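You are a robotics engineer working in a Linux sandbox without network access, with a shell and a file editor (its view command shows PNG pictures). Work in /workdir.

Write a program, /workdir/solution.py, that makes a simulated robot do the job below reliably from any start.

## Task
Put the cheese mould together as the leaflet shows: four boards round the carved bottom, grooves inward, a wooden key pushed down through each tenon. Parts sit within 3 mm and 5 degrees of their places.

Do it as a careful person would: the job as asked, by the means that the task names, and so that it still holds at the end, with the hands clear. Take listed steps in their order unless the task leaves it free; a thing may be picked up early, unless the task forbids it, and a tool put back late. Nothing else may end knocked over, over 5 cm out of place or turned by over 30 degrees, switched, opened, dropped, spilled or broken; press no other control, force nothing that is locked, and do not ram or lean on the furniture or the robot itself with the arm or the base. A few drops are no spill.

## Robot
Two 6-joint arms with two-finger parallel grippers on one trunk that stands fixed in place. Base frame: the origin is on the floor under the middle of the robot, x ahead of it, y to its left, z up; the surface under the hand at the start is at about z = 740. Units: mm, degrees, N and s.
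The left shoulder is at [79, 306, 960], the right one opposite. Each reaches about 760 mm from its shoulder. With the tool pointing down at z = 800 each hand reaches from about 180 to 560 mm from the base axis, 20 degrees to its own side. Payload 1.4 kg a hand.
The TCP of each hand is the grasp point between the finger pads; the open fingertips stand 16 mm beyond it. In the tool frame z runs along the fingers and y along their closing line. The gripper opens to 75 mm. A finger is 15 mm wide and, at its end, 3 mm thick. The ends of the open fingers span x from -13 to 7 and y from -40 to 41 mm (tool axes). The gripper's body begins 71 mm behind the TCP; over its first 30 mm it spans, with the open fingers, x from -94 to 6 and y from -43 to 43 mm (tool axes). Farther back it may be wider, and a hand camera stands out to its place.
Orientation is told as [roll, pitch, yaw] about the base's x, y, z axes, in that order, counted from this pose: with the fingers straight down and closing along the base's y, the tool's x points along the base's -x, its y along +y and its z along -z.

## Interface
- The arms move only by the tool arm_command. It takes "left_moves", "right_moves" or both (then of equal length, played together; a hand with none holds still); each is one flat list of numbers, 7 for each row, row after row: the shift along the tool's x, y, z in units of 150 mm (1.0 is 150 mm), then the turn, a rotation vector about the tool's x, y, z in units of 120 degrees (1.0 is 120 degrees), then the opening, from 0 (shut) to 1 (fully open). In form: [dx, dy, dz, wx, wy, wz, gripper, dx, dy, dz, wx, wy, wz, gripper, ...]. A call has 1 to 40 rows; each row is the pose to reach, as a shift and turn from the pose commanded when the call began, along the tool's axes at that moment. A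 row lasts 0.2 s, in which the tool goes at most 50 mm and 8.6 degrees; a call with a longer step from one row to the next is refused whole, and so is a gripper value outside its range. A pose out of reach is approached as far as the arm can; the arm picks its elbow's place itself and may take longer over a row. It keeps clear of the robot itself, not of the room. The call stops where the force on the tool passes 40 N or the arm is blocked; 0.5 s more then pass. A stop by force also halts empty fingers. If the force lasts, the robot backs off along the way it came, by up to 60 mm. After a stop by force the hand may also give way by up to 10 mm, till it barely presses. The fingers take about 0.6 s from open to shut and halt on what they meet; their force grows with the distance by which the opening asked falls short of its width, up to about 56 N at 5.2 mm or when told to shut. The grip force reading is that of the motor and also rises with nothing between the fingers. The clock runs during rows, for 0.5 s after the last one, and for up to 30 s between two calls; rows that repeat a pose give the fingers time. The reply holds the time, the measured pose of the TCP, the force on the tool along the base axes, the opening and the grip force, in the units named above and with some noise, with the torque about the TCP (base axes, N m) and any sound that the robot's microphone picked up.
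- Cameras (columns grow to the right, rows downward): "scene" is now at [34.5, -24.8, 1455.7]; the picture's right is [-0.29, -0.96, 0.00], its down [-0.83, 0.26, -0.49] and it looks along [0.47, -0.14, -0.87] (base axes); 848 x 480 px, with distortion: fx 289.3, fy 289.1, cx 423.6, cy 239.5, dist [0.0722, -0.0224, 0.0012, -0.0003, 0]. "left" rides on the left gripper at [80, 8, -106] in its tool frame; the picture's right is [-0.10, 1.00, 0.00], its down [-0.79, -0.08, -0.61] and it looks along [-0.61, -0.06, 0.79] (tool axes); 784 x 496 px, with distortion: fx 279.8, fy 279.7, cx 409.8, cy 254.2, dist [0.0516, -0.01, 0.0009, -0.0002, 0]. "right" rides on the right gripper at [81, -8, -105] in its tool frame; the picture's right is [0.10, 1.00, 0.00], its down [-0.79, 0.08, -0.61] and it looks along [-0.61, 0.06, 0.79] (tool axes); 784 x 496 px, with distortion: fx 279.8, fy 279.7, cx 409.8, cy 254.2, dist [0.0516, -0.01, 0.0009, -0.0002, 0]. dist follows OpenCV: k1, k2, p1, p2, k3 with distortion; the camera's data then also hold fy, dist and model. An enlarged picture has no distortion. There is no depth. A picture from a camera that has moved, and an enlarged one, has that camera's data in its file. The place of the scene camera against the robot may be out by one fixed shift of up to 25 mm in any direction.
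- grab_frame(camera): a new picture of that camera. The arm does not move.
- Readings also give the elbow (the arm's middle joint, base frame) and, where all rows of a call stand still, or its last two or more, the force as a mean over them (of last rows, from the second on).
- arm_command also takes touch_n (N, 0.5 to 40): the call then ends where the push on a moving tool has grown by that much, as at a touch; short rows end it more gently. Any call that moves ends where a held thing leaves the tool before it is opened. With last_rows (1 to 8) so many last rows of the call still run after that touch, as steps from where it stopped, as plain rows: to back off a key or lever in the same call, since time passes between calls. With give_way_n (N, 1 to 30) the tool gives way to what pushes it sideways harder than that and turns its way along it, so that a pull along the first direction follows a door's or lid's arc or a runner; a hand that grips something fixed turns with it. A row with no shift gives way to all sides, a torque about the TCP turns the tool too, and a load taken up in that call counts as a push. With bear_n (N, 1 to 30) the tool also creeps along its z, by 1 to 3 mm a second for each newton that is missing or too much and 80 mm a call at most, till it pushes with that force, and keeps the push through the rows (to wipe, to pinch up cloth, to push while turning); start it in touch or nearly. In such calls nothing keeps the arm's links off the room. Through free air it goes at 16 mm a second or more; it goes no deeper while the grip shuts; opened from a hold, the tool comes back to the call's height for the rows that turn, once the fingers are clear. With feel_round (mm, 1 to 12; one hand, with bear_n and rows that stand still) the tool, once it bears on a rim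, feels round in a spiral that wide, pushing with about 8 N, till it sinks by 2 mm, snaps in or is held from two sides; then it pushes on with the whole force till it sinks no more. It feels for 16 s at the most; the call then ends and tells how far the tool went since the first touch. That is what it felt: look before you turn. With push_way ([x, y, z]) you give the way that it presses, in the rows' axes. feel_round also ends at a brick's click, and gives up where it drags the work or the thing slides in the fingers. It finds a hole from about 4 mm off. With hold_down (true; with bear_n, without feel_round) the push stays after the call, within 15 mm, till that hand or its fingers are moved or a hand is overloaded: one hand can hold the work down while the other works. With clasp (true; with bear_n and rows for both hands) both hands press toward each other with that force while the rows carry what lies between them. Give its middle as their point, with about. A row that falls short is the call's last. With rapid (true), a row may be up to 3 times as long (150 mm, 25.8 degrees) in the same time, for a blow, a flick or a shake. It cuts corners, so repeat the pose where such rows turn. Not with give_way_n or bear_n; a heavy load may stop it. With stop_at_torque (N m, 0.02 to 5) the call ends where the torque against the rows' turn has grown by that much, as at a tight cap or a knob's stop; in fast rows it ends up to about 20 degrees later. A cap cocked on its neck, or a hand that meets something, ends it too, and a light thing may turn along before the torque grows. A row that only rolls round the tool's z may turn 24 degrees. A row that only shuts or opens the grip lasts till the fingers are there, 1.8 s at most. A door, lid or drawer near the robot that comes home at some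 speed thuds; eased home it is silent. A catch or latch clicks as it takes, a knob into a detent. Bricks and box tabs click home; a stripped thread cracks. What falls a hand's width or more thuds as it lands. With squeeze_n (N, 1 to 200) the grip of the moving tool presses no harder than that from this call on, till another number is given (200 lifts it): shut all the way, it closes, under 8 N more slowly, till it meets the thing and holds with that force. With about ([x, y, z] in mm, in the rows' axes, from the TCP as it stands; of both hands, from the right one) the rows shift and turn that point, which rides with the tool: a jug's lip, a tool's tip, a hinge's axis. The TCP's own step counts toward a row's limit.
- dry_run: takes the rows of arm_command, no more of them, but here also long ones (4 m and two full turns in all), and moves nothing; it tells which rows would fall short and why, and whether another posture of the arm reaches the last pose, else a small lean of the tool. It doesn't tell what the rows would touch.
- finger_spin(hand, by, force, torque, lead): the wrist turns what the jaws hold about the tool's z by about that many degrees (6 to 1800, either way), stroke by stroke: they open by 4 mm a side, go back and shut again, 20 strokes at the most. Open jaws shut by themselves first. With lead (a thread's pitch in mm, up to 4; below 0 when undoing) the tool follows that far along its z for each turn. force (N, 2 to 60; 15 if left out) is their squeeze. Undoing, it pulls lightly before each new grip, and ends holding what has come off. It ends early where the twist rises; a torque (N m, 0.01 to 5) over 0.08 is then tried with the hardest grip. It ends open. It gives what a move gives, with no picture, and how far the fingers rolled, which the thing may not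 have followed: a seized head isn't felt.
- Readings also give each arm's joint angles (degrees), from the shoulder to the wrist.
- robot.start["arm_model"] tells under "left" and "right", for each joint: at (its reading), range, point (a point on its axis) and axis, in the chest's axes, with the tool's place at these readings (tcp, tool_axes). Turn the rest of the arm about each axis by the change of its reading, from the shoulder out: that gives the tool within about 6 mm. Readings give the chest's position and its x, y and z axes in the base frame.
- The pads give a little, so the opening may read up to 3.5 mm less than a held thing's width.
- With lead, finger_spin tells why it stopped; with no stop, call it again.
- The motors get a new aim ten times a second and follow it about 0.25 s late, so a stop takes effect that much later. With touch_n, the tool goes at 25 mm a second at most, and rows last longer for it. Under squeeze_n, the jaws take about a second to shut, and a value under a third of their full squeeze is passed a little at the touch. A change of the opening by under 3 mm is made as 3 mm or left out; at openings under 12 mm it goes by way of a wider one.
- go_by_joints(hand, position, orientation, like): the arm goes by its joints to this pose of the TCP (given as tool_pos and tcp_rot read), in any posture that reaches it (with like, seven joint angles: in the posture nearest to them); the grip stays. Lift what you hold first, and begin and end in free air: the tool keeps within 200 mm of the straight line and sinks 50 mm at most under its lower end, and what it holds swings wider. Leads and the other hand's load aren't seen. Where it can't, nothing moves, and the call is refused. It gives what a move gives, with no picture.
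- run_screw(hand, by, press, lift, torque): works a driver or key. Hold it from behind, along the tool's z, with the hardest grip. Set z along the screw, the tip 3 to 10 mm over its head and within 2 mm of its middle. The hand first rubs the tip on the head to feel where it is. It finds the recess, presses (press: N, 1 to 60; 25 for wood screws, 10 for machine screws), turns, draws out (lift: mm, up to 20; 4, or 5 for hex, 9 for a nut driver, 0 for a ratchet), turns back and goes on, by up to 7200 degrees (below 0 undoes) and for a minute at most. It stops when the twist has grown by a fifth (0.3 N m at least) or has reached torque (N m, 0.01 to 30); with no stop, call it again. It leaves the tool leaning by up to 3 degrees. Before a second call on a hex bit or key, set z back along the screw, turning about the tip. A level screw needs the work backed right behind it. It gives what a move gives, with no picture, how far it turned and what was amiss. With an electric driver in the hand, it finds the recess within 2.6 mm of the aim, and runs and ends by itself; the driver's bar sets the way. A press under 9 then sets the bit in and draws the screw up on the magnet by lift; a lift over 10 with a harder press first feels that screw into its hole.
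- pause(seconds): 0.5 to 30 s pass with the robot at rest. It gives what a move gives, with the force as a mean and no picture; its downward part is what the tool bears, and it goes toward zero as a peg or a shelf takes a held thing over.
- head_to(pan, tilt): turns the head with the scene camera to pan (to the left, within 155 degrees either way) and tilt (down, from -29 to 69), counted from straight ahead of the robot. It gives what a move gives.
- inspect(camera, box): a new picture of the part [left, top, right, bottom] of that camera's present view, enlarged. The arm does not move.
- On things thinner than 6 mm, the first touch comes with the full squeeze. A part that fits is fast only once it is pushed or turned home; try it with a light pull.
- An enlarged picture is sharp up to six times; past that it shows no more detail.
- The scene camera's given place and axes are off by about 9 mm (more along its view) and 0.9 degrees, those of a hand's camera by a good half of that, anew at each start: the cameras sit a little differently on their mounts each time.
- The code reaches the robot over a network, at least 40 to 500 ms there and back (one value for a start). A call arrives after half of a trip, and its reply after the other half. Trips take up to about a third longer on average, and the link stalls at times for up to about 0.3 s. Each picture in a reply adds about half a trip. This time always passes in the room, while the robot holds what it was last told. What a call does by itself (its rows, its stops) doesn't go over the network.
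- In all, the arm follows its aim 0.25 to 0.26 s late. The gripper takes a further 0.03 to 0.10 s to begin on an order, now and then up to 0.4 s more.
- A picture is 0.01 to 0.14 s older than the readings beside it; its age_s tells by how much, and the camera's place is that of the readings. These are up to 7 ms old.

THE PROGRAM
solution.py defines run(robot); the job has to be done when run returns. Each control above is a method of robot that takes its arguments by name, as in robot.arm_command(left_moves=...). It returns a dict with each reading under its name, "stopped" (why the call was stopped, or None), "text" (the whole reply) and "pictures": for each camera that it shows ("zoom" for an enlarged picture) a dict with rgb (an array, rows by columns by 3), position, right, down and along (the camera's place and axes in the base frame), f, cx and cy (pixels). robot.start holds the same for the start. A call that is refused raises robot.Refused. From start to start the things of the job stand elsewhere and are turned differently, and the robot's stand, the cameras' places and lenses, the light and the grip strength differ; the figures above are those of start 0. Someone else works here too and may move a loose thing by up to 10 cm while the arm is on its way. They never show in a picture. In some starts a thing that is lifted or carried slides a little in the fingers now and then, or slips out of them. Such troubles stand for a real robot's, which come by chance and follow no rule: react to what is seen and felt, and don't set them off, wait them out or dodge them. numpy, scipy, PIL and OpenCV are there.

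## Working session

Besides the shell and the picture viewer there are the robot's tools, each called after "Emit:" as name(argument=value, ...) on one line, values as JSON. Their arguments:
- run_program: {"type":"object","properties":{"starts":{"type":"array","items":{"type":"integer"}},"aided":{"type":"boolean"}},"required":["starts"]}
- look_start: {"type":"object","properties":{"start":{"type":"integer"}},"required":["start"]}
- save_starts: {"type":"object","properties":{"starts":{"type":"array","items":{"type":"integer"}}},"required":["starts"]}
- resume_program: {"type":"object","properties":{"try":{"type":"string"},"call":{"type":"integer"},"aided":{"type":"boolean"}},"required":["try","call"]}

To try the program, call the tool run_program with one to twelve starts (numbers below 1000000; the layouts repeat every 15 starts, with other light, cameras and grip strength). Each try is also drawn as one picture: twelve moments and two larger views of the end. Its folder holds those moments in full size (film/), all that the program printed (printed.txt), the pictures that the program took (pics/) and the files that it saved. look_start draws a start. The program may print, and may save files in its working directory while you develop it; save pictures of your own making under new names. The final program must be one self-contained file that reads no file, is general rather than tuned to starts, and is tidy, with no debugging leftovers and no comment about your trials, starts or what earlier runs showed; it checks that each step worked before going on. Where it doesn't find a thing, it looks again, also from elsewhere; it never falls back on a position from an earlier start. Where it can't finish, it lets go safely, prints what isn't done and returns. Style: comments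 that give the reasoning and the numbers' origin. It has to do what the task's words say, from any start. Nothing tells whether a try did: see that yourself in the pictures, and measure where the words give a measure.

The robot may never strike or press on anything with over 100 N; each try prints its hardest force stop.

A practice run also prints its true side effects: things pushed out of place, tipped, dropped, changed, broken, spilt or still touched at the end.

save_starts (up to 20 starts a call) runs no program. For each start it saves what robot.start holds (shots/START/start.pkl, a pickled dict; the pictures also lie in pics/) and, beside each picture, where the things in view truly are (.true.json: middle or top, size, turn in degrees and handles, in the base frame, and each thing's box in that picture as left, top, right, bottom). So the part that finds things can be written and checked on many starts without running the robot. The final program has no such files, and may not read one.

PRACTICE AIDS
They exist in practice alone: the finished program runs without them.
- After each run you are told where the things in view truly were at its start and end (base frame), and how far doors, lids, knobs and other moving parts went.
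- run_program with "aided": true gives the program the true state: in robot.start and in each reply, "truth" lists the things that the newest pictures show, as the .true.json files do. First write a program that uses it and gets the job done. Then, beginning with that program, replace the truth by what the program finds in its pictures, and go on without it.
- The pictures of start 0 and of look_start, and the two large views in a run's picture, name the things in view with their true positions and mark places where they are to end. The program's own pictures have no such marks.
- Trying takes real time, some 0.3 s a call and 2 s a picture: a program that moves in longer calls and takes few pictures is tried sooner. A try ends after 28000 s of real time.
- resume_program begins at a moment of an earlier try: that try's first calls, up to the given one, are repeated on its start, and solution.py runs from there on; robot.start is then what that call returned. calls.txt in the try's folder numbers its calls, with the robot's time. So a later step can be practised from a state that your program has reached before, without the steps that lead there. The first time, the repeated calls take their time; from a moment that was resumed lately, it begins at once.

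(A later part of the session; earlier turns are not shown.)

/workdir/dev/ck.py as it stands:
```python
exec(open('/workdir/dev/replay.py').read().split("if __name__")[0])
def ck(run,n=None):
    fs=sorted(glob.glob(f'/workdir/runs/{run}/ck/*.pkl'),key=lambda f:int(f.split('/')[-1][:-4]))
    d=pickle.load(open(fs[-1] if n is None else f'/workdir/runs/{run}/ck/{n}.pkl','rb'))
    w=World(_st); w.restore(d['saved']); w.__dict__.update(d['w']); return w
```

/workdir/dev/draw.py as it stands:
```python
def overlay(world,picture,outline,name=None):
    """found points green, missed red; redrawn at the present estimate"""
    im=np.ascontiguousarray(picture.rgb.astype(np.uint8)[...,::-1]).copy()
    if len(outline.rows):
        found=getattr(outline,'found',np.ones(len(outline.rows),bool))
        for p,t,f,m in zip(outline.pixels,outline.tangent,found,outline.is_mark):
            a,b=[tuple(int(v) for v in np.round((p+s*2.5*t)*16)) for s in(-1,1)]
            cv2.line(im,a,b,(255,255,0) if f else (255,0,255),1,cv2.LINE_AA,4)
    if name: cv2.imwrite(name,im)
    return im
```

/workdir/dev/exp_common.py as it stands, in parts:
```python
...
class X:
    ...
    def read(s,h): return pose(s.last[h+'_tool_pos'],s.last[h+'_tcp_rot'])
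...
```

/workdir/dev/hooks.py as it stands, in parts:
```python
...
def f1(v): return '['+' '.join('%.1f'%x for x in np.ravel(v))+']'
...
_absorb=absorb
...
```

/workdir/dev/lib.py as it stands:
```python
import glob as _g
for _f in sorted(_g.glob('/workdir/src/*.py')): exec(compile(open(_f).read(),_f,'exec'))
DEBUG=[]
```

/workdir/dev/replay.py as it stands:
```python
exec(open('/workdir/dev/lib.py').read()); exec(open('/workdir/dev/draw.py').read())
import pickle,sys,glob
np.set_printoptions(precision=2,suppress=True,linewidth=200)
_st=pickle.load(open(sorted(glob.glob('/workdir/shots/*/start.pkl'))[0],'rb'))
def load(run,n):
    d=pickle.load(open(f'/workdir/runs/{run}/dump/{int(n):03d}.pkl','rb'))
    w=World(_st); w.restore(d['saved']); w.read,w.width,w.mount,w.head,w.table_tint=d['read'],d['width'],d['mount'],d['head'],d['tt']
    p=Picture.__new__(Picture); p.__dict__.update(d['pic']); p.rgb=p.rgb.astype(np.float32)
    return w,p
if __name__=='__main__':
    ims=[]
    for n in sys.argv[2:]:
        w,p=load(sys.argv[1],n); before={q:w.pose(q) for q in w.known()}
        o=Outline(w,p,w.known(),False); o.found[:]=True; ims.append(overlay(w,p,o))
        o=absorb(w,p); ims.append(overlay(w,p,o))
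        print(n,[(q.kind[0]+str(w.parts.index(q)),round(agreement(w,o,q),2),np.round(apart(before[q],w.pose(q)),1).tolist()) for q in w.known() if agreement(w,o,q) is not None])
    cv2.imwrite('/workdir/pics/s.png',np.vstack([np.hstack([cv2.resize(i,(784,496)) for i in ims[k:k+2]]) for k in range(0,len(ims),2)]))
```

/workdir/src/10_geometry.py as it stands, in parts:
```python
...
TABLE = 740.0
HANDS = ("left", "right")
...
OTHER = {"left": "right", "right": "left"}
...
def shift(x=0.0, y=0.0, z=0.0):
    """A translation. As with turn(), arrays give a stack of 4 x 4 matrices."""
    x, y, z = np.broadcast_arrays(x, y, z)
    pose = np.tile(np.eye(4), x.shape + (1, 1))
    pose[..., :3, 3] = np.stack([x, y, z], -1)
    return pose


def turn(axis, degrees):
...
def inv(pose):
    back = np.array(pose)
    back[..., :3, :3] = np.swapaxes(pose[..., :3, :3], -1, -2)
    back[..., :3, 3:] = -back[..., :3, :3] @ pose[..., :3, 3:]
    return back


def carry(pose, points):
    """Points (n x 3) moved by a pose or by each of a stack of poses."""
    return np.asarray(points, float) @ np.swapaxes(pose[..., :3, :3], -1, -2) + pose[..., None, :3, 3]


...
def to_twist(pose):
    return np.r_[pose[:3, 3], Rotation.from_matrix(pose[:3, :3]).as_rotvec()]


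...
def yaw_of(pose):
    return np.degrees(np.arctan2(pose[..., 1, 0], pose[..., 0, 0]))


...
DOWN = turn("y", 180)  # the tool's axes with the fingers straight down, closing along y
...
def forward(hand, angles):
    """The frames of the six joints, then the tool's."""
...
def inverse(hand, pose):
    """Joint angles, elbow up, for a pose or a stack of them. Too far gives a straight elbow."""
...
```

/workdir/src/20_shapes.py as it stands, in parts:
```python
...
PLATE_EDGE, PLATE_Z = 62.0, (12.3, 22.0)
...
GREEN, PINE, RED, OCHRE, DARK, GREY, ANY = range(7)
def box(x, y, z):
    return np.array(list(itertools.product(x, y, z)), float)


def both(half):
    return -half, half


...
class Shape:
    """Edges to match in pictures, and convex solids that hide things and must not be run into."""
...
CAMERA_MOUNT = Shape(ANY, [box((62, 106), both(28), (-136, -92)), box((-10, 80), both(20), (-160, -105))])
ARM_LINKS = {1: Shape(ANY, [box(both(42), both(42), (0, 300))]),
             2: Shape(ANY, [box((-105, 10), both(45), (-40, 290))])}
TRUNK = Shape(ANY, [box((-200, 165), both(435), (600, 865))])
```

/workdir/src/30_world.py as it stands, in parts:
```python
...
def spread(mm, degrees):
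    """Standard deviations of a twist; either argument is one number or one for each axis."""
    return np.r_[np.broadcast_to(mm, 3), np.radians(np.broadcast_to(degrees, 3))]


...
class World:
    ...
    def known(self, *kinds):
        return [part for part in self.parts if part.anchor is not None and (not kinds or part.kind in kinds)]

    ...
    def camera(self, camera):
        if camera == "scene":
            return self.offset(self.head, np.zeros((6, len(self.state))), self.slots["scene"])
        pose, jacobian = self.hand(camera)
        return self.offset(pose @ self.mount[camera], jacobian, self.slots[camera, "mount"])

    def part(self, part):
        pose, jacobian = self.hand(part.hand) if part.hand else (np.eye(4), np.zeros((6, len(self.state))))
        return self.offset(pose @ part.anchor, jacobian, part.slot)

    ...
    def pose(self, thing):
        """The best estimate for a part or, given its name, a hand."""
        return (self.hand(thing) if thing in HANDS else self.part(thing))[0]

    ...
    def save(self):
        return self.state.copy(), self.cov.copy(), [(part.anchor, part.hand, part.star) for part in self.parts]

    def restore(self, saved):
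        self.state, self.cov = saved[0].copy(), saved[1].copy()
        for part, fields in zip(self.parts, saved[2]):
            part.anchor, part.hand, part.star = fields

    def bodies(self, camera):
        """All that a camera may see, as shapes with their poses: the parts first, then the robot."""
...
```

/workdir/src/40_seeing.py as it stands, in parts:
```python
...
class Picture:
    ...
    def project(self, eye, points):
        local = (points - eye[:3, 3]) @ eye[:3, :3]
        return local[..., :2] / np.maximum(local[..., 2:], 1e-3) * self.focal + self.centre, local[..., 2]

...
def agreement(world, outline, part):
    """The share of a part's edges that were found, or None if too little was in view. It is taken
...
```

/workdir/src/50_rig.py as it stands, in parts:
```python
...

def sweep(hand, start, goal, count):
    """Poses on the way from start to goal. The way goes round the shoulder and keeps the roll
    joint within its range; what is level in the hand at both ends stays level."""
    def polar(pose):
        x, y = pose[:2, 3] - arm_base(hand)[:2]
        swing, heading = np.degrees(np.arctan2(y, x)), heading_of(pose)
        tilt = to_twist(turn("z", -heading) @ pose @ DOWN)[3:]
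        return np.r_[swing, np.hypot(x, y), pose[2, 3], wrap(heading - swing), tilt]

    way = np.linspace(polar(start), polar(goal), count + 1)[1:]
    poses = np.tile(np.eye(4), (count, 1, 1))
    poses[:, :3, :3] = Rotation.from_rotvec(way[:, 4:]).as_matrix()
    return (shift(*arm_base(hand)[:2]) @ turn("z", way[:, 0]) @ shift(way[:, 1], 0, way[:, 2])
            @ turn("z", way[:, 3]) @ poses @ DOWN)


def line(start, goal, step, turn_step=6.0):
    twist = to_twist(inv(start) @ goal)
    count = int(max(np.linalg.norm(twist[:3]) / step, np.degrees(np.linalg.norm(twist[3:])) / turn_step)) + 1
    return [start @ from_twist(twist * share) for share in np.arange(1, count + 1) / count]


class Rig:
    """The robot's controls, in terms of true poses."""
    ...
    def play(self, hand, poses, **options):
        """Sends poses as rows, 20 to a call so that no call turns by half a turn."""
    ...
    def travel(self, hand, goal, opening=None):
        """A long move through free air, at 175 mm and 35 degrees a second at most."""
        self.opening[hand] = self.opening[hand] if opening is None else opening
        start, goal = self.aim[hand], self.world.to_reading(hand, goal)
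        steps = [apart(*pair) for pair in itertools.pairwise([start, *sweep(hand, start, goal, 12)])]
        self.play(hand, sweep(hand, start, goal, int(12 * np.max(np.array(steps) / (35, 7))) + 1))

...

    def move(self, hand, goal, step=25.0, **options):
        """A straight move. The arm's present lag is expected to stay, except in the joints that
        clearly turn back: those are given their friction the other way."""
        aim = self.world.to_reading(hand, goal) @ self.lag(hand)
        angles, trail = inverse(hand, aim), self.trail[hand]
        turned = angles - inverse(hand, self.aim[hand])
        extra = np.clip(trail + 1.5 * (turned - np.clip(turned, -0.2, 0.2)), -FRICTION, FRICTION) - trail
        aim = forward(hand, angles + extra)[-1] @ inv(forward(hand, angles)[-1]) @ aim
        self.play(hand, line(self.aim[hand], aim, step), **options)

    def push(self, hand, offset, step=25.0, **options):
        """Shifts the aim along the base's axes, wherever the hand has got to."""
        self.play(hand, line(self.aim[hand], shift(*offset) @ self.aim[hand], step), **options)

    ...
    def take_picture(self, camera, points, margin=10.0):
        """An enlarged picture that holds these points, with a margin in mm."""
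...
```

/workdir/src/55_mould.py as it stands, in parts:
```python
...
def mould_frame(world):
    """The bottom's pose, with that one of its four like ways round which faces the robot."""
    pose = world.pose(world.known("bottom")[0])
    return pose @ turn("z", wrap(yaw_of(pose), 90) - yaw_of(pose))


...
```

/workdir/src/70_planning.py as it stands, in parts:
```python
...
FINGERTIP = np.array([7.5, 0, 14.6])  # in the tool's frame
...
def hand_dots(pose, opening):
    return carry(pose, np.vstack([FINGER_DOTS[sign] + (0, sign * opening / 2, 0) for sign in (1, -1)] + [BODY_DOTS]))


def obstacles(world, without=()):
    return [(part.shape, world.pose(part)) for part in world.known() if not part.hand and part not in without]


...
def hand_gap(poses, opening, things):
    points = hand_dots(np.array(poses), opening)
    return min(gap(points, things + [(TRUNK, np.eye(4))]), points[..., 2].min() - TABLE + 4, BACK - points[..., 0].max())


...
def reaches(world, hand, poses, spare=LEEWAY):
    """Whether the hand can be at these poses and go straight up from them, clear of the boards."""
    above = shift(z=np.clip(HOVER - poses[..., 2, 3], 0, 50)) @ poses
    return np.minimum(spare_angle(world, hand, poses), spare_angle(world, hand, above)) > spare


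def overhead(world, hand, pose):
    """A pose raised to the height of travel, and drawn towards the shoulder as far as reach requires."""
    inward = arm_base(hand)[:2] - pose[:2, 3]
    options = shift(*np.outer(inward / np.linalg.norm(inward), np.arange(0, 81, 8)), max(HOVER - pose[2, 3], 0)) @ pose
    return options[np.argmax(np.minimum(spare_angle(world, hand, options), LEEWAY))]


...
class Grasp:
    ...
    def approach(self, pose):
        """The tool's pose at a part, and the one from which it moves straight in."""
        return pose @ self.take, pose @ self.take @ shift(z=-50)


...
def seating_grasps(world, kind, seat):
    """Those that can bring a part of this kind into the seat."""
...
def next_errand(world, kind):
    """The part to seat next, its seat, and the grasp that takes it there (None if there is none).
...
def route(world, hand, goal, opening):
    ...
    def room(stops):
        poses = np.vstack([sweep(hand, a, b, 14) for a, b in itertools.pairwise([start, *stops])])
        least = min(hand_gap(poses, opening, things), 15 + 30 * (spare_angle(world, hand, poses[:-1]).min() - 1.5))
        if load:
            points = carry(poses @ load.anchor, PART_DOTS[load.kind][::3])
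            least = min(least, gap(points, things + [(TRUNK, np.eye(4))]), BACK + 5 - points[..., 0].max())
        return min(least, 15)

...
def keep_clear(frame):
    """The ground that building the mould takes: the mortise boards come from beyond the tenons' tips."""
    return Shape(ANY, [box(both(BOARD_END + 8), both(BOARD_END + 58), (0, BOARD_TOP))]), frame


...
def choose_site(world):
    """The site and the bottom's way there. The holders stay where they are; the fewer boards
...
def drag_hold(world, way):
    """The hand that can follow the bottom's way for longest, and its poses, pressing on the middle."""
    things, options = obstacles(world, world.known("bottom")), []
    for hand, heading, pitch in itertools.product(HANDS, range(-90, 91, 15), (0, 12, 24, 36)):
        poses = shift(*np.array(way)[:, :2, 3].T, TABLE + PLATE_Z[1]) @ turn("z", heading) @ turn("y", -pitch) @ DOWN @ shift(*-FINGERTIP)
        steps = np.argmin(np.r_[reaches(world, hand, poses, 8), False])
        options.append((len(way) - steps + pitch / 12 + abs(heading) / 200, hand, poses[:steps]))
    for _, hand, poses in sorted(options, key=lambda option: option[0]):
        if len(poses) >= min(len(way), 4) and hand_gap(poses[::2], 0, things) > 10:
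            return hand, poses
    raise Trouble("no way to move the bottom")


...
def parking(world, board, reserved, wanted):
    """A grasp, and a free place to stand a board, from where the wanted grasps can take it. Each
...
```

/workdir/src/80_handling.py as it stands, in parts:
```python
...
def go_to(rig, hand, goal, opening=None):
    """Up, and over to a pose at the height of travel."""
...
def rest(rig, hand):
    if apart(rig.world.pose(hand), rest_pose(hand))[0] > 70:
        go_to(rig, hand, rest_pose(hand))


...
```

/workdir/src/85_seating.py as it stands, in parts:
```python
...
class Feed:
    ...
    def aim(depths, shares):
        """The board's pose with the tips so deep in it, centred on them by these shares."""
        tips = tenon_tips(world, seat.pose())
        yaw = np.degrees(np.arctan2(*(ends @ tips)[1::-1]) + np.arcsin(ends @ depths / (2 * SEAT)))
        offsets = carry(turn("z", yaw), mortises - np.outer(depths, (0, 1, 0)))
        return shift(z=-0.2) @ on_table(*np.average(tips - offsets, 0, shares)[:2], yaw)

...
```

```bash
cd /workdir; ls runs/021_start71; ls runs/021_start71/pics | head -3; ls runs/021_start71/film; head -c 600 runs/021_start71/calls.txt; cat dev/measure.py | head -30; du -sh runs; df -h /workdir | tail -1; nproc
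```

```text
calls.txt
ck
dump
film
film.png
log.txt
ov
pics
printed.txt
solution.py
000_left.json
000_left.png
000_right.json
00_0s.png
01_39s.png
02_64s.png
03_101s.png
04_147s.png
05_206s.png
06_254s.png
07_352s.png
08_482s.png
09_629s.png
10_701s.png
11_806s.png
1 1.2 s head_to
2 1.6 s grab_frame
3 3.7 s arm_command
4 4.1 s inspect
5 5.0 s inspect
6 6.9 s inspect
7 8.8 s inspect
8 10.6 s inspect
9 12.7 s inspect
10 13.9 s inspect
11 15.1 s inspect
12 15.7 s inspect
13 16.1 s inspect
14 16.7 s inspect
15 17.2 s inspect
16 20.9 s arm_command
17 21.2 s inspect
18 21.8 s inspect
19 24.5 s arm_command
20 24.9 s inspect
21 25.4 s inspect
22 25.9 s inspect
23 30.9 s arm_command
24 34.6 s arm_command
25 35.0 s inspect
26 35.5 s inspect
27 38.6 s arm_command
28 38.9 s inspect
29 39.4 s inspect
30 39.8 s inspect
31 45.6 s arm_command
32 50.5 s arm_command
33 52"""Dev tool: fit part dimensions and camera poses to close-ups."""
import numpy as np, cv2, json, glob, pickle
from scipy.spatial import ConvexHull
from scipy.spatial.transform import Rotation as Rot
from PIL import Image
def T_of(p,yaw):
    T=np.eye(4);T[:3,:3]=Rot.from_euler('z',yaw,degrees=True).as_matrix();T[:3,3]=p;return T
def ex(v,c=np.zeros(3)):
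    T=np.eye(4);T[:3,:3]=Rot.from_rotvec(v[3:]).as_matrix();T[:3,3]=v[:3]+c-T[:3,:3]@c;return T
def ap(T,P): return P@T[:3,:3].T+T[:3,3]
def loop(P): P=np.array(P,float); return [(a,b) for a,b in zip(P,np.roll(P,-1,0))]
def prism(A,B): return loop(A)+loop(B)+[(np.array(a,float),np.array(b,float)) for a,b in zip(A,B)]
def boxp(x0,x1,y0,y1,z0,z1): return [[x,y,z] for x in(x0,x1) for y in(y0,y1) for z in(z0,z1)]
def rect(x0,x1,y0,y1): return [(x0,y0),(x1,y0),(x1,y1),(x0,y1)]
D=dict(Lb=56,tw=8.5,tz0=30,tz1=50,cx=92,cz=3,cy=0.5,h0=74,h1=84,hw=4.5,g0=11,g1=23,gd=6,m0=55.5,m1=74.5,mz0=29,mz1=51,n0=55.5,n1=74.5,nz0=29,nz1=51,
       pz=12,fr=54,s0=5,s1=30,s2=50,sw=8,HL=55,HW=18,HH=30,kw=9,kz=30,bs0=2,bs1=11,bs2=18,bsw=3,bsz=32,tsz=32)
def star(r0,r1,r2,w):
    out=[]
    for k in range(8):
        c,s=np.cos(k*np.pi/4),np.sin(k*np.pi/4)
        out.append([(a*c-b*s,a*s+b*c) for a,b in((r0,0),(r1,w),(r2,0),(r1,-w))])
    return out
def shapes(d):
    g=type('o',(),d); S={}
    prof=[(-9,0),(9,0),(9,g.g0),(9-g.gd,g.g0),(9-g.gd,g.g1),(9,g.g1),(9,64),(-9,64)]
    def body(L): return prism([(-L,y,z) for y,z in prof],[(L,y,z) for y,z in prof]),[boxp(-L,L,-9,9,0,g.g0),boxp(-L,L,-9,9-g.gd,0,64),boxp(-L,L,-9,9,g.g1,64)]
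    e,s=body(g.Lb)
    for q in(1,-1):
        a=[(q*g.Lb,y,z) for y,z in rect(-g.tw,g.tw,g.tz0,g.tz1)]; b=[(q*g.cx,y,z) for y,z in rect(-g.tw,g.tw,g.tz0,g.tz1)]
        c=[(q*98,y,z) for y,z in rect(-g.tw+g.cy,g.tw-g.cy,g.tz0+g.cz,g.tz1-g.cz)]
6.9G	runs
/dev/vda        252G  9.0G   73G  11% /
2
```

```bash
cd /workdir; python3 dev/replay.py 021_start69 114 115 116
```

```text
114 [('m4', 0.18, [0.0, 0.0])]
115 [('m4', 0.19, [2.1, 0.2])]
116 [('m4', 0.67, [0.4, 0.2])]
```

View /workdir/pics/s.png

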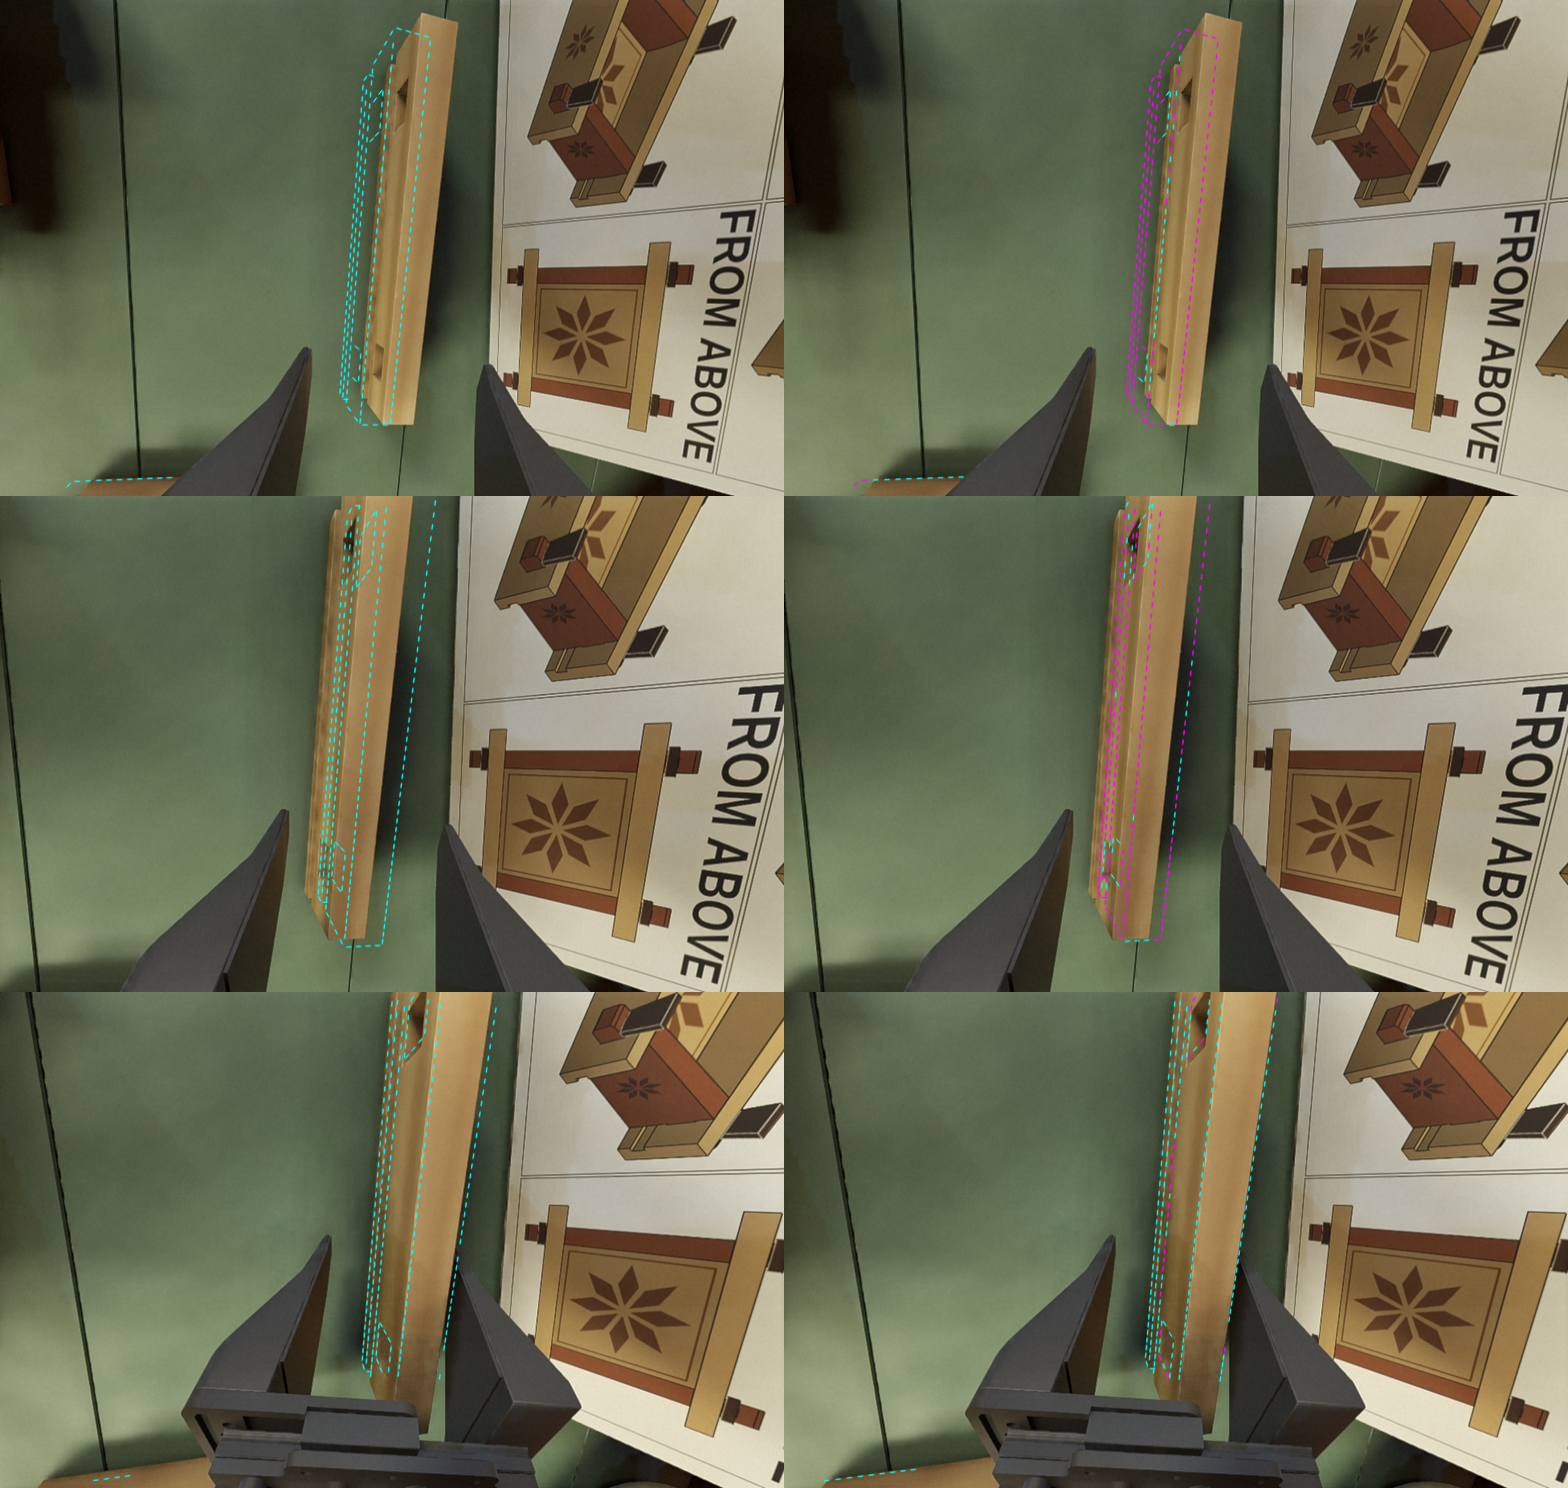

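```bash
cd /workdir; cat > /tmp/a.py <<'E'
exec(open('/workdir/dev/replay.py').read().split("if __name__")[0])
for n in (112,113,114,115,116,117):
    try: w,p=load('021_start69',n)
    except Exception as e: print(n,e); continue
    a=inverse('right',w.read['right'])
    print(n,p.camera,w.read['right'][:3,3],a,'rest',to_twist(inv(forward('right',a)[-1])@w.read['right'])[:3],'est',w.pose('right')[:3,3],'zeros',np.degrees(w.state[w.slots['right','zeros']]),'sag',np.degrees(w.state[w.slots['right','sag']]),'play',w.state[w.slots['right','play']][:3], 'm4',w.pose(w.parts[4])[:3,3])
E
python3 /tmp/a.py; ls runs/021_start69/pics | sed -n '200,240p' | tr '\n' ' '
```

```text
112 left [ 371.3 -133.3  906.9] [ 28.73  15.14 103.13  51.93 -11.74 -59.99] rest [-0. -0. -0.] est [ 359.98 -148.59  904.  ] zeros [ 0.06  0.63 -1.06  4.74  3.02 -1.82] sag [0.09 0.72 0.22] play [-1.23  0.35  0.51] m4 [635.98 -81.69 740.  ]
113 scene [ 627.1 -126.5  927.4] [  6.38  56.72  45.08  54.51 -24.93 100.17] rest [0. 0. 0.] est [ 612.48 -134.44  908.58] zeros [ 0.07  0.64 -1.06  4.74  3.02 -1.81] sag [0.09 0.72 0.21] play [-0.  0.  0.] m4 [635.98 -81.67 740.  ]
114 right [ 624.66 -127.35  927.49] [  6.33  56.35  45.58  54.9  -24.9  100.07] rest [ 0.  0. -0.] est [ 609.94 -135.25  908.88] zeros [ 0.07  0.64 -1.06  4.74  3.02 -1.81] sag [0.09 0.71 0.21] play [-0.  0.  0.] m4 [635.94 -81.62 740.  ]
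115 right [ 646.5  -120.04  857.36] [  6.7   66.69  42.03  47.6  -25.33 100.16] rest [-0.  0.  0.] est [ 629.17 -128.52  832.63] zeros [ 0.07 -0.15 -1.36  4.74  3.09 -1.71] sag [0.65 1.24 0.44] play [-0.34 -0.19  0.51] m4 [643.09 -80.24 740.  ]
116 right [646.89 -99.21 799.27] [  8.95  73.33  41.54  42.09 -24.1  102.9 ] rest [-0.  0. -0.] est [ 629.01 -108.48  776.63] zeros [ 0.07  0.14 -1.35  4.76  3.06 -1.75] sag [0.45 1.18 0.47] play [ 0.    0.04 -0.03] m4 [637.56 -78.25 740.  ]
117 right [ 645.63 -100.58  843.39] [  8.84  70.87  36.08  50.65 -24.05 102.33] rest [-0.  0.  0.] est [ 628.43 -109.94  822.  ] zeros [ 0.05  0.36 -1.4   4.8   3.04 -1.78] sag [0.31 1.17 0.59] play [-0.03  0.07 -0.26] m4 [639.13 -80.57 776.42]
240_zoom.png 241_zoom.json 241_zoom.png 243_zoom.json 243_zoom.png 244_zoom.json 244_zoom.png 246_zoom.json 246_zoom.png 247_zoom.json 247_zoom.png 249_zoom.json 249_zoom.png 250_zoom.json 250_zoom.png 253_zoom.json 253_zoom.png 254_zoom.json 254_zoom.png 256_zoom.json 256_zoom.png 257_zoom.json 257_zoom.png 259_zoom.json 259_zoom.png 260_zoom.json 260_zoom.png 262_zoom.json 262_zoom.png 263_zoom.json 263_zoom.png 267_zoom.json 267_zoom.png 274_zoom.json 274_zoom.png 275_zoom.json 275_zoom.png 278_zoom.json 278_zoom.png 285_zoom.json 285_zoom.png 
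```

```bash
cd /workdir; cat > /tmp/a.py <<'E'
exec(open('/workdir/dev/replay.py').read().split("if __name__")[0])
w,p=load('021_start69',113); eye=w.camera('scene')[0]
T=w.pose('right'); print(p.size,p.focal,w.width)
for s in (1,-1): print(p.project(eye,carry(T,[FINGERTIP+(0,s*28.5,0),(8,s*(28.5+20),-45),(-60,s*40,-60)])))
print(T)
im=p.rgb.astype(np.uint8)[...,::-1]; im=cv2.copyMakeBorder(im,200,0,0,100,0)
for sh,P in w.bodies('scene')[11:]:
    for so in sh.solids:
        px,d=p.project(eye,carry(P,so))
        if d.min()>50: cv2.polylines(im,[cv2.convexHull((px+(0,200)).astype(np.int32))],True,(0,255,255),1)
cv2.imwrite('/workdir/pics/s.png',im)
E
python3 /tmp/a.py; cat runs/021_start69/pics/240_zoom.json | head -c 700; sed -n '232,246p' runs/021_start69/calls.txt
```

```text
[848 482] 993.8 {'left': 37.5, 'right': 57.0}
(array([[ 628.88,  -78.5 ],
       [ 670.08, -145.88],
       [ 758.74, -122.7 ]]), array([777.92, 729.98, 741.44]))
(array([[630.38, -13.13],
       [674.26, -27.81],
       [764.56, -26.8 ]]), array([763.75, 705.87, 721.56]))
[[  -0.08    0.97    0.25  612.48]
 [   0.91   -0.03    0.4  -134.44]
 [   0.4     0.26   -0.88  908.58]
 [   0.      0.      0.      1.  ]]
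{"position": [373.8, -238.2, 988.9], "right": [-0.9942, -0.0806, -0.0716], "down": [-0.1058, 0.6033, 0.7905], "along": [-0.0206, 0.7934, -0.6083], "f": 1319.7, "cx": 449.2, "cy": 31.6, "age_s": 0.036}232 282.1 s arm_command
233 283.6 s arm_command
234 283.8 s inspect
235 285.6 s arm_command
236 290.4 s arm_command
237 295.2 s arm_command
238 297.3 s arm_command
239 299.2 s arm_command
240 299.4 s inspect
241 299.8 s inspect
242 301.4 s arm_command
243 301.6 s inspect
244 302.8 s arm_command
245 303.7 s arm_command
246 304.6 s arm_command
```

View /workdir/pics/s.png

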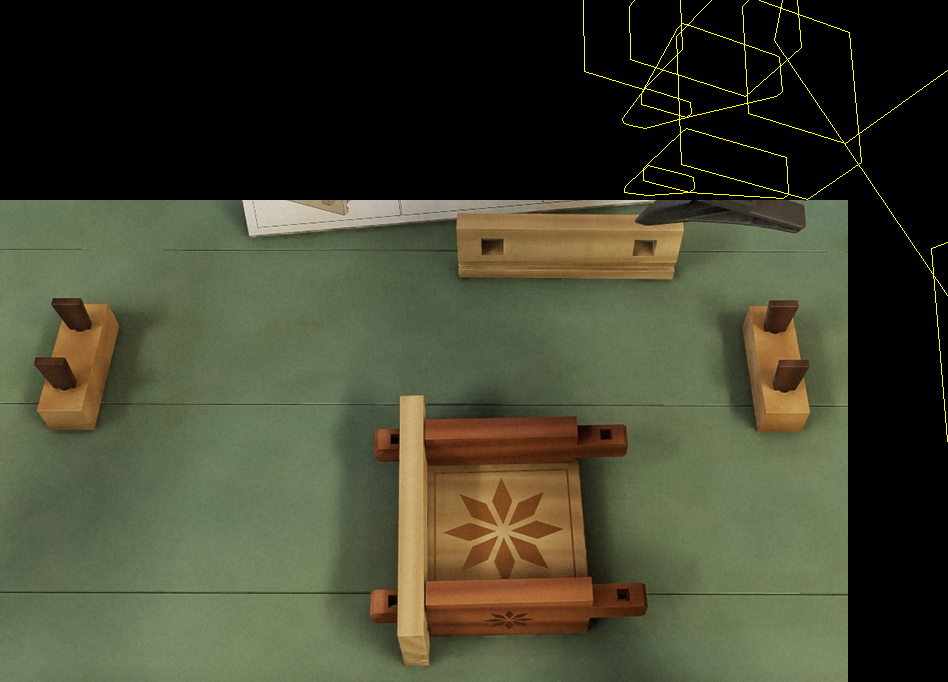

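```bash
cd /workdir; cat tools/build.py tools/dev.sh; cat > dev/exp_swing.py <<'E'
def run(robot):
    rig=Rig(robot); w=rig.world; part=w.parts[4]
    grasp,place=None,None
    errand=next_errand(w,'mortise')
    grasp,place=parking(w,part,[keep_clear(mould_frame(w))],[seating_grasps(w,'mortise',errand[1].pose())])
    hand=grasp.hand
    rest(rig,OTHER[hand])
    goal=overhead(w,hand,grasp.approach(w.pose(part))[1])
    def watch(n):
        for k in range(n):
            p=rig.take_picture(hand,carry(w.pose(part),part.shape.corners),50)
            s=w.save(); e=w.pose(hand); w.cov[w.slots[hand,'play'],w.slots[hand,'play']]+=np.diag(spread(20,0.2)**2)
            o=_absorb(w,p,[part]); print('  read',f1(w.read[hand][:3,3]),'seen-est',f1(w.pose(hand)[:3,3]-e[:3,3]),'%.2f'%(agreement(w,o,part) or 0)); w.restore(s)
    go_to(rig,hand,goal,grasp.opening); print('arrived',rig.reply['t'],f1(w.read[hand][:3,3]),f1(rig.aim[hand][:3,3]))
    watch(7)
    for dz in(-70,70,-70,-10,10,-10):
        rig.push(hand,(0,0,dz)); print('push',dz,rig.reply['t'],f1(w.read[hand][:3,3]),f1(rig.aim[hand][:3,3])); watch(3)
E
python3 tools/build.py dev/draw.py dev/hooks.py dev/exp_swing.py; echo "021_start69 234" > dev/resume.txt
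```

```text
"""build.py [extra dev files...]: concatenates src/*.py (+ extras) into solution.py"""
import glob,sys
extra=sys.argv[1:]
s=''.join(open(f).read() for f in sorted(glob.glob('/workdir/src/*.py')))
for f in extra: s+='\n\n'+open(f).read()
open('/workdir/solution.py','w').write(s)
compile(s,'solution.py','exec'); print(len(s.splitlines()),'lines')
#!/bin/sh
cd /workdir; python3 tools/build.py dev/draw.py dev/hooks.py "$@"
1994 lines
```

Emit:
resume_program(try="021_start69", call=234)

```text
start 69: the program ran to its end; ended at 316 s after 36 calls; force stops 0; side effects: none; picture: runs/022_start69/film.png
truly, at the start (base frame, mm): carved mould bottom middle [482.0, -24.0, 751.0], turned -68.0 degrees; tenon board middle [343.0, 264.0, 772.0], turned 73.0 degrees; mortise board middle [507.0, 148.0, 772.0], turned -8.0 degrees; tenon board middle [501.0, -315.0, 772.0], turned 162.0 degrees; mortise board middle [651.0, -72.0, 772.0], turned 90.0 degrees; wooden key middle [502.0, 345.0, 773.0], turned -90.0 degrees; wooden key middle [562.0, 345.0, 773.0], turned -90.0 degrees; wooden key middle [502.0, -245.0, 773.0], turned -90.0 degrees; wooden key middle [562.0, -245.0, 773.0], turned -90.0 degrees
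truly, at the end (base frame, mm): carved mould bottom middle [374.0, -15.0, 751.0], turned -88.0 degrees; tenon board middle [441.0, -13.0, 772.0], turned 92.0 degrees; mortise board middle [372.0, 52.0, 772.0], turned -178.0 degrees; tenon board middle [307.0, -19.0, 772.0], turned -88.0 degrees; mortise board middle [651.0, -72.0, 772.0], turned 90.0 degrees; wooden key middle [502.0, 345.0, 773.0], turned -90.0 degrees; wooden key middle [562.0, 345.0, 773.0], turned -90.0 degrees; wooden key middle [502.0, -245.0, 773.0], turned -90.0 degrees; wooden key middle [562.0, -245.0, 773.0], turned -90.0 degrees; leaflet middle [809.0, 26.0, 873.0], turned -83.0 degrees; curd bowl middle [875.0, -380.0, 781.0], turned -90.0 degrees
arrived 299.4 [627.3 -125.9 927.2] [625.5 -125.9 923.2]
  read [626.3 -126.4 929.4] seen-est [-18.6 -4.8 -22.5] 0.62
  read [625.1 -126.7 929.0] seen-est [-9.0 -3.2 -8.7] 0.78
  read [626.2 -126.4 931.1] seen-est [-2.4 -2.5 0.9] 0.81
  read [626.4 -126.4 931.4] seen-est [-2.1 -2.5 1.4] 0.83
  read [626.4 -126.4 931.4] seen-est [-2.1 -2.5 1.5] 0.82
  read [626.4 -126.4 931.4] seen-est [-2.1 -2.4 1.5] 0.82
  read [626.5 -126.4 931.5] seen-est [-2.1 -2.4 1.5] 0.84
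push -70 303.4 [627.6 -126.2 861.0] [625.5 -125.9 853.2]
  read [627.9 -126.4 861.6] seen-est [-0.9 -2.1 1.8] 0.88
  read [627.9 -126.4 861.6] seen-est [-0.9 -2.1 1.6] 0.89
  read [627.8 -126.4 861.6] seen-est [-0.9 -2.1 1.6] 0.91
push 70 305.9 [626.3 -127.1 924.7] [625.5 -125.9 923.2]
  read [626.2 -126.0 925.6] seen-est [-2.7 -2.6 0.2] 0.82
  read [627.0 -126.5 927.0] seen-est [-3.0 -2.2 0.8] 0.80
  read [627.0 -126.5 927.0] seen-est [-3.0 -2.2 0.8] 0.85
push -70 308.4 [626.0 -126.5 854.1] [625.5 -125.9 853.2]
  read [625.9 -127.1 854.9] seen-est [-1.0 -1.4 1.3] 0.89
  read [625.9 -127.1 855.0] seen-est [-1.0 -1.4 1.4] 0.91
  read [625.9 -127.0 854.9] seen-est [-1.0 -1.5 1.4] 0.89
push -10 310.5 [626.4 -125.8 848.8] [625.5 -125.9 843.2]
  read [627.0 -126.3 849.6] seen-est [-1.1 -1.7 1.8] 0.91
  read [626.9 -126.3 849.6] seen-est [-1.0 -1.5 1.9] 0.87
  read [626.8 -126.3 849.5] seen-est [-1.0 -1.6 1.9] 0.91
push 10 312.7 [623.9 -126.0 850.0] [625.5 -125.9 853.2]
  read [624.0 -126.0 850.8] seen-est [-0.9 -1.8 1.2] 0.88
  read [624.1 -126.0 850.8] seen-est [-1.0 -1.9 1.2] 0.91
  read [624.1 -126.0 850.8] seen-est [-0.9 -1.9 1.2] 0.89
push -10 314.8 [626.9 -125.3 849.3] [625.5 -125.9 843.2]
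  read [627.4 -125.9 849.9] seen-est [-0.9 -1.6 2.0] 0.91
  read [627.4 -125.9 850.0] seen-est [-0.9 -1.6 1.8] 0.89
  read [627.4 -125.9 849.9] seen-est [-0.8 -1.7 1.6] 0.87
```

```bash
cd /workdir; cat > /tmp/a.py <<'E'
exec(open('/workdir/dev/ck.py').read())
w=ck('021_start72')
for p in w.known(): print(p.kind,w.pose(p)[:3,3],round(yaw_of(w.pose(p))))
print({h:np.degrees(w.state[w.slots[h,'zeros']]) for h in HANDS})
site,way=choose_site(w); print(site[:3,3],len(way))
way=[w.pose(w.parts[0]),*way]
things=obstacles(w,w.known('bottom'))
for off in (0,20,35):
  for hand,heading,pitch in itertools.product(HANDS,range(-90,91,15),(0,12,24,36,48)):
    poses = shift(*np.array(way)[:, :2, 3].T, TABLE + PLATE_Z[1]) @ turn("z", heading) @ shift(-off) @ turn("y", -pitch) @ DOWN @ shift(*-FINGERTIP)
    steps=np.argmin(np.r_[reaches(w,hand,poses,8),False])
    if steps: print(off,hand,heading,pitch,steps,round(hand_gap(poses[:steps:2],0,things),1), round(hand_dots(poses[0],0)[:,0].max()))
E
python3 /tmp/a.py | head -70
```

```text
bottom [642.51 -34.48 740.  ] 8
tenon [509.22 268.29 740.  ] 7
tenon [ 558.03 -310.91  740.  ] -11
mortise [313.6  293.01 740.  ] 77
mortise [ 259.75 -301.47  740.  ] -75
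holder [525.57 399.71 740.  ] 1
holder [ 531.15 -192.47  740.  ] 1
key [496.24 399.41 741.12] 89
key [556.34 399.94 741.11] 89
key [ 501.81 -192.89  741.7 ] 91
key [ 561.75 -192.27  742.16] 90
{'left': array([-0.14, -0.01, -0.03,  0.62, -1.7 ,  0.99]), 'right': array([ 0.34, -0.97,  0.36, -0.19,  0.5 ,  1.46])}
[350.   0. 740.] 25
0 left -30 48 26 24.1 682
0 right 0 48 26 18.4 658
0 right 15 48 26 17.7 671
0 right 30 48 26 24.1 682
0 right 45 48 26 9.2 690
0 right 60 48 26 0.0 695
20 left -45 48 26 24.1 676
20 left -30 48 26 11.4 664
20 left -15 48 26 0.0 651
20 right -15 48 26 0.0 651
20 right 0 48 26 0.0 638
20 right 15 48 26 0.0 651
20 right 30 48 26 11.4 664
20 right 45 48 26 0.0 676
20 right 60 48 26 0.0 685
35 left -60 48 26 3.0 678
35 left -45 48 26 24.1 665
35 left -30 48 26 0.0 651
35 left -15 48 26 0.0 637
35 left 0 48 26 0.0 623
35 right -15 48 26 0.0 637
35 right 0 36 26 0.0 649
35 right 0 48 26 0.0 623
35 right 15 36 26 0.0 662
35 right 15 48 26 0.0 637
35 right 30 36 26 6.7 674
35 right 30 48 26 0.0 651
35 right 45 36 26 2.9 684
35 right 45 48 26 0.0 665
35 right 60 48 26 0.0 678
```

```bash
cd /workdir; python3 - <<'E'
import re
def sub(f,a,b,n=1):
    s=open(f).read(); assert s.count(a)>=1,(f,a); open(f,'w').write(s.replace(a,b) if n==0 else s.replace(a,b,n))
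sub('src/20_shapes.py','''ARM_LINKS = {1: Shape(ANY, [box(both(42), both(42), (0, 300))]),
             2: Shape(ANY, [box((-105, 10), both(45), (-40, 290))])}''','''ARM_LINKS = {1: Shape(ANY, [box(both(50), both(55), (0, 320))]),
             2: Shape(ANY, [box((-115, 10), both(60), (-55, 290))])}''')
# easing
sub('src/50_rig.py','''def sweep(hand, start, goal, count):''','''def paces(count, eased=False):
    """The shares of a way that are done after each row. The soft arm overshoots at a sudden stop,
    so an eased way ends in ever shorter rows."""
    steps = np.r_[np.ones(count), (0.6, 0.3, 0.1) if eased else ()]
    return np.cumsum(steps) / steps.sum()


def sweep(hand, start, goal, shares):''')
sub('src/50_rig.py','''    way = np.linspace(polar(start), polar(goal), count + 1)[1:]
    poses = np.tile(np.eye(4), (count, 1, 1))''','''    way = polar(start) + np.outer(shares, polar(goal) - polar(start))
    poses = np.tile(np.eye(4), (len(way), 1, 1))''')
sub('src/50_rig.py','def line(start, goal, step, turn_step=6.0):','def line(start, goal, step, turn_step=6.0, eased=False):')
sub('src/50_rig.py','for share in np.arange(1, count + 1) / count]','for share in paces(count, eased)]')
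sub('src/50_rig.py','''        """A long move through free air, at 175 mm and 35 degrees a second at most."""''','''        """A long move through free air, at 175 mm and 35 degrees a second at most. The hand truly
        arrives up to a second after its readings do, so the last row is repeated."""''')
sub('src/50_rig.py','''*sweep(hand, start, goal, 12)])]
        self.play(hand, sweep(hand, start, goal, int(12 * np.max(np.array(steps) / (35, 7))) + 1))''','''*sweep(hand, start, goal, paces(12))])]
        shares = paces(int(12 * np.max(np.array(steps) / (35, 7))) + 1, eased=True)
        self.play(hand, sweep(hand, start, goal, np.r_[shares, 1, 1, 1]))''')
sub('src/50_rig.py','self.play(hand, line(self.aim[hand], aim, step), **options)','self.play(hand, line(self.aim[hand], aim, step, eased=True))')
sub('src/50_rig.py','def move(self, hand, goal, step=25.0, **options):','def move(self, hand, goal, step=25.0):')
sub('src/70_planning.py','sweep(hand, a, b, 14)','sweep(hand, a, b, paces(14))')
sub('src/70_planning.py','''    for hand, heading, pitch in itertools.product(HANDS, range(-90, 91, 15), (0, 12, 24, 36)):
        poses = shift(*np.array(way)[:, :2, 3].T, TABLE + PLATE_Z[1]) @ turn("z", heading) @ turn("y", -pitch) @ DOWN @ shift(*-FINGERTIP)
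        steps = np.argmin(np.r_[reaches(world, hand, poses, 8), False])
        options.append((len(way) - steps + pitch / 12 + abs(heading) / 200, hand, poses[:steps]))
''','''    # A tool that leans far is rolled, or its camera would come too low to see the bottom's face.
    slants = [(pitch, 0) for pitch in (0, 12, 24, 36)] + list(itertools.product((42, 50), both(75)))
    for hand, heading, (pitch, roll) in itertools.product(HANDS, range(-90, 91, 15), slants):
        axes = turn("z", heading) @ turn("y", -pitch) @ turn("z", roll) @ DOWN
        poses = shift(*np.array(way)[:, :2, 3].T, TABLE + PLATE_Z[1]) @ axes @ shift(*-FINGERTIP)
        reached = np.argmin(np.r_[reaches(world, hand, poses, 8), False])
        options += [(len(way) - steps + pitch / 12 + abs(heading) / 200, hand, poses[:steps]) for steps in {reached, min(reached, 9)}]
''')
E
cat > /tmp/a.py <<'E'
exec(open('/workdir/dev/ck.py').read())
import time
w=ck('021_start72'); b=w.parts[0]; a0=b.anchor
for dx,dy in((0,0),(20,0),(35,0),(0,60),(0,-60),(-30,0),(-60,0),(20,150)):
    b.anchor=shift(dx,dy)@a0
    site,way=choose_site(w); t=time.time()
    try:
        h,p=drag_hold(w,[w.pose(b),*way]); print(dx,dy,h,len(p),len(way),p[0][:3,2],inverse(h,p[0]),hand_gap(p,0,obstacles(w,[b])),time.time()-t)
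    except Trouble as e: print(dx,dy,e)
E
cat dev/lib.py; python3 /tmp/a.py
```

```text
import glob as _g
for _f in sorted(_g.glob('/workdir/src/*.py')): exec(compile(open(_f).read(),_f,'exec'))
DEBUG=[]
0 0 left 26 25 [ 0.65 -0.17 -0.74] [-27.83  69.72  55.08  13.92  -8.55 -84.61] 24.05200324792861 0.07892608642578125
20 0 right 28 27 [ 0.65  0.17 -0.74] [20.38 66.77 61.26 10.1   3.6  79.  ] 23.085916105076407 0.08520770072937012
35 0 right 29 28 [ 0.65  0.17 -0.74] [19.84 70.9  52.78 14.42  3.24 78.6 ] 12.158861581668702 0.07913804054260254
0 60 left 26 25 [ 0.65 -0.17 -0.74] [-32.43  68.59  57.26  13.48 -11.56  61.86] 24.05200324792861 0.07284736633300781
0 -60 right 34 33 [ 0.65  0.17 -0.74] [14.77 58.24 78.86  0.9  -0.15 74.83] 11.441777203679775 0.0834956169128418
-30 0 right 24 23 [ 0.57  0.15 -0.81] [26.92 66.92 51.67 26.    6.97  9.69] 15.276003974466875 0.06594276428222656
-60 0 right 21 20 [ 0.59  0.   -0.81] [30.11 61.58 61.72 24.55 17.15 25.14] 16.791367058821407 0.061557769775390625
20 150 left 29 28 [ 0.67 -0.   -0.74] [-25.49  67.91  58.35  14.64 -16.73  55.49] 24.05200324792861 0.07700610160827637
```

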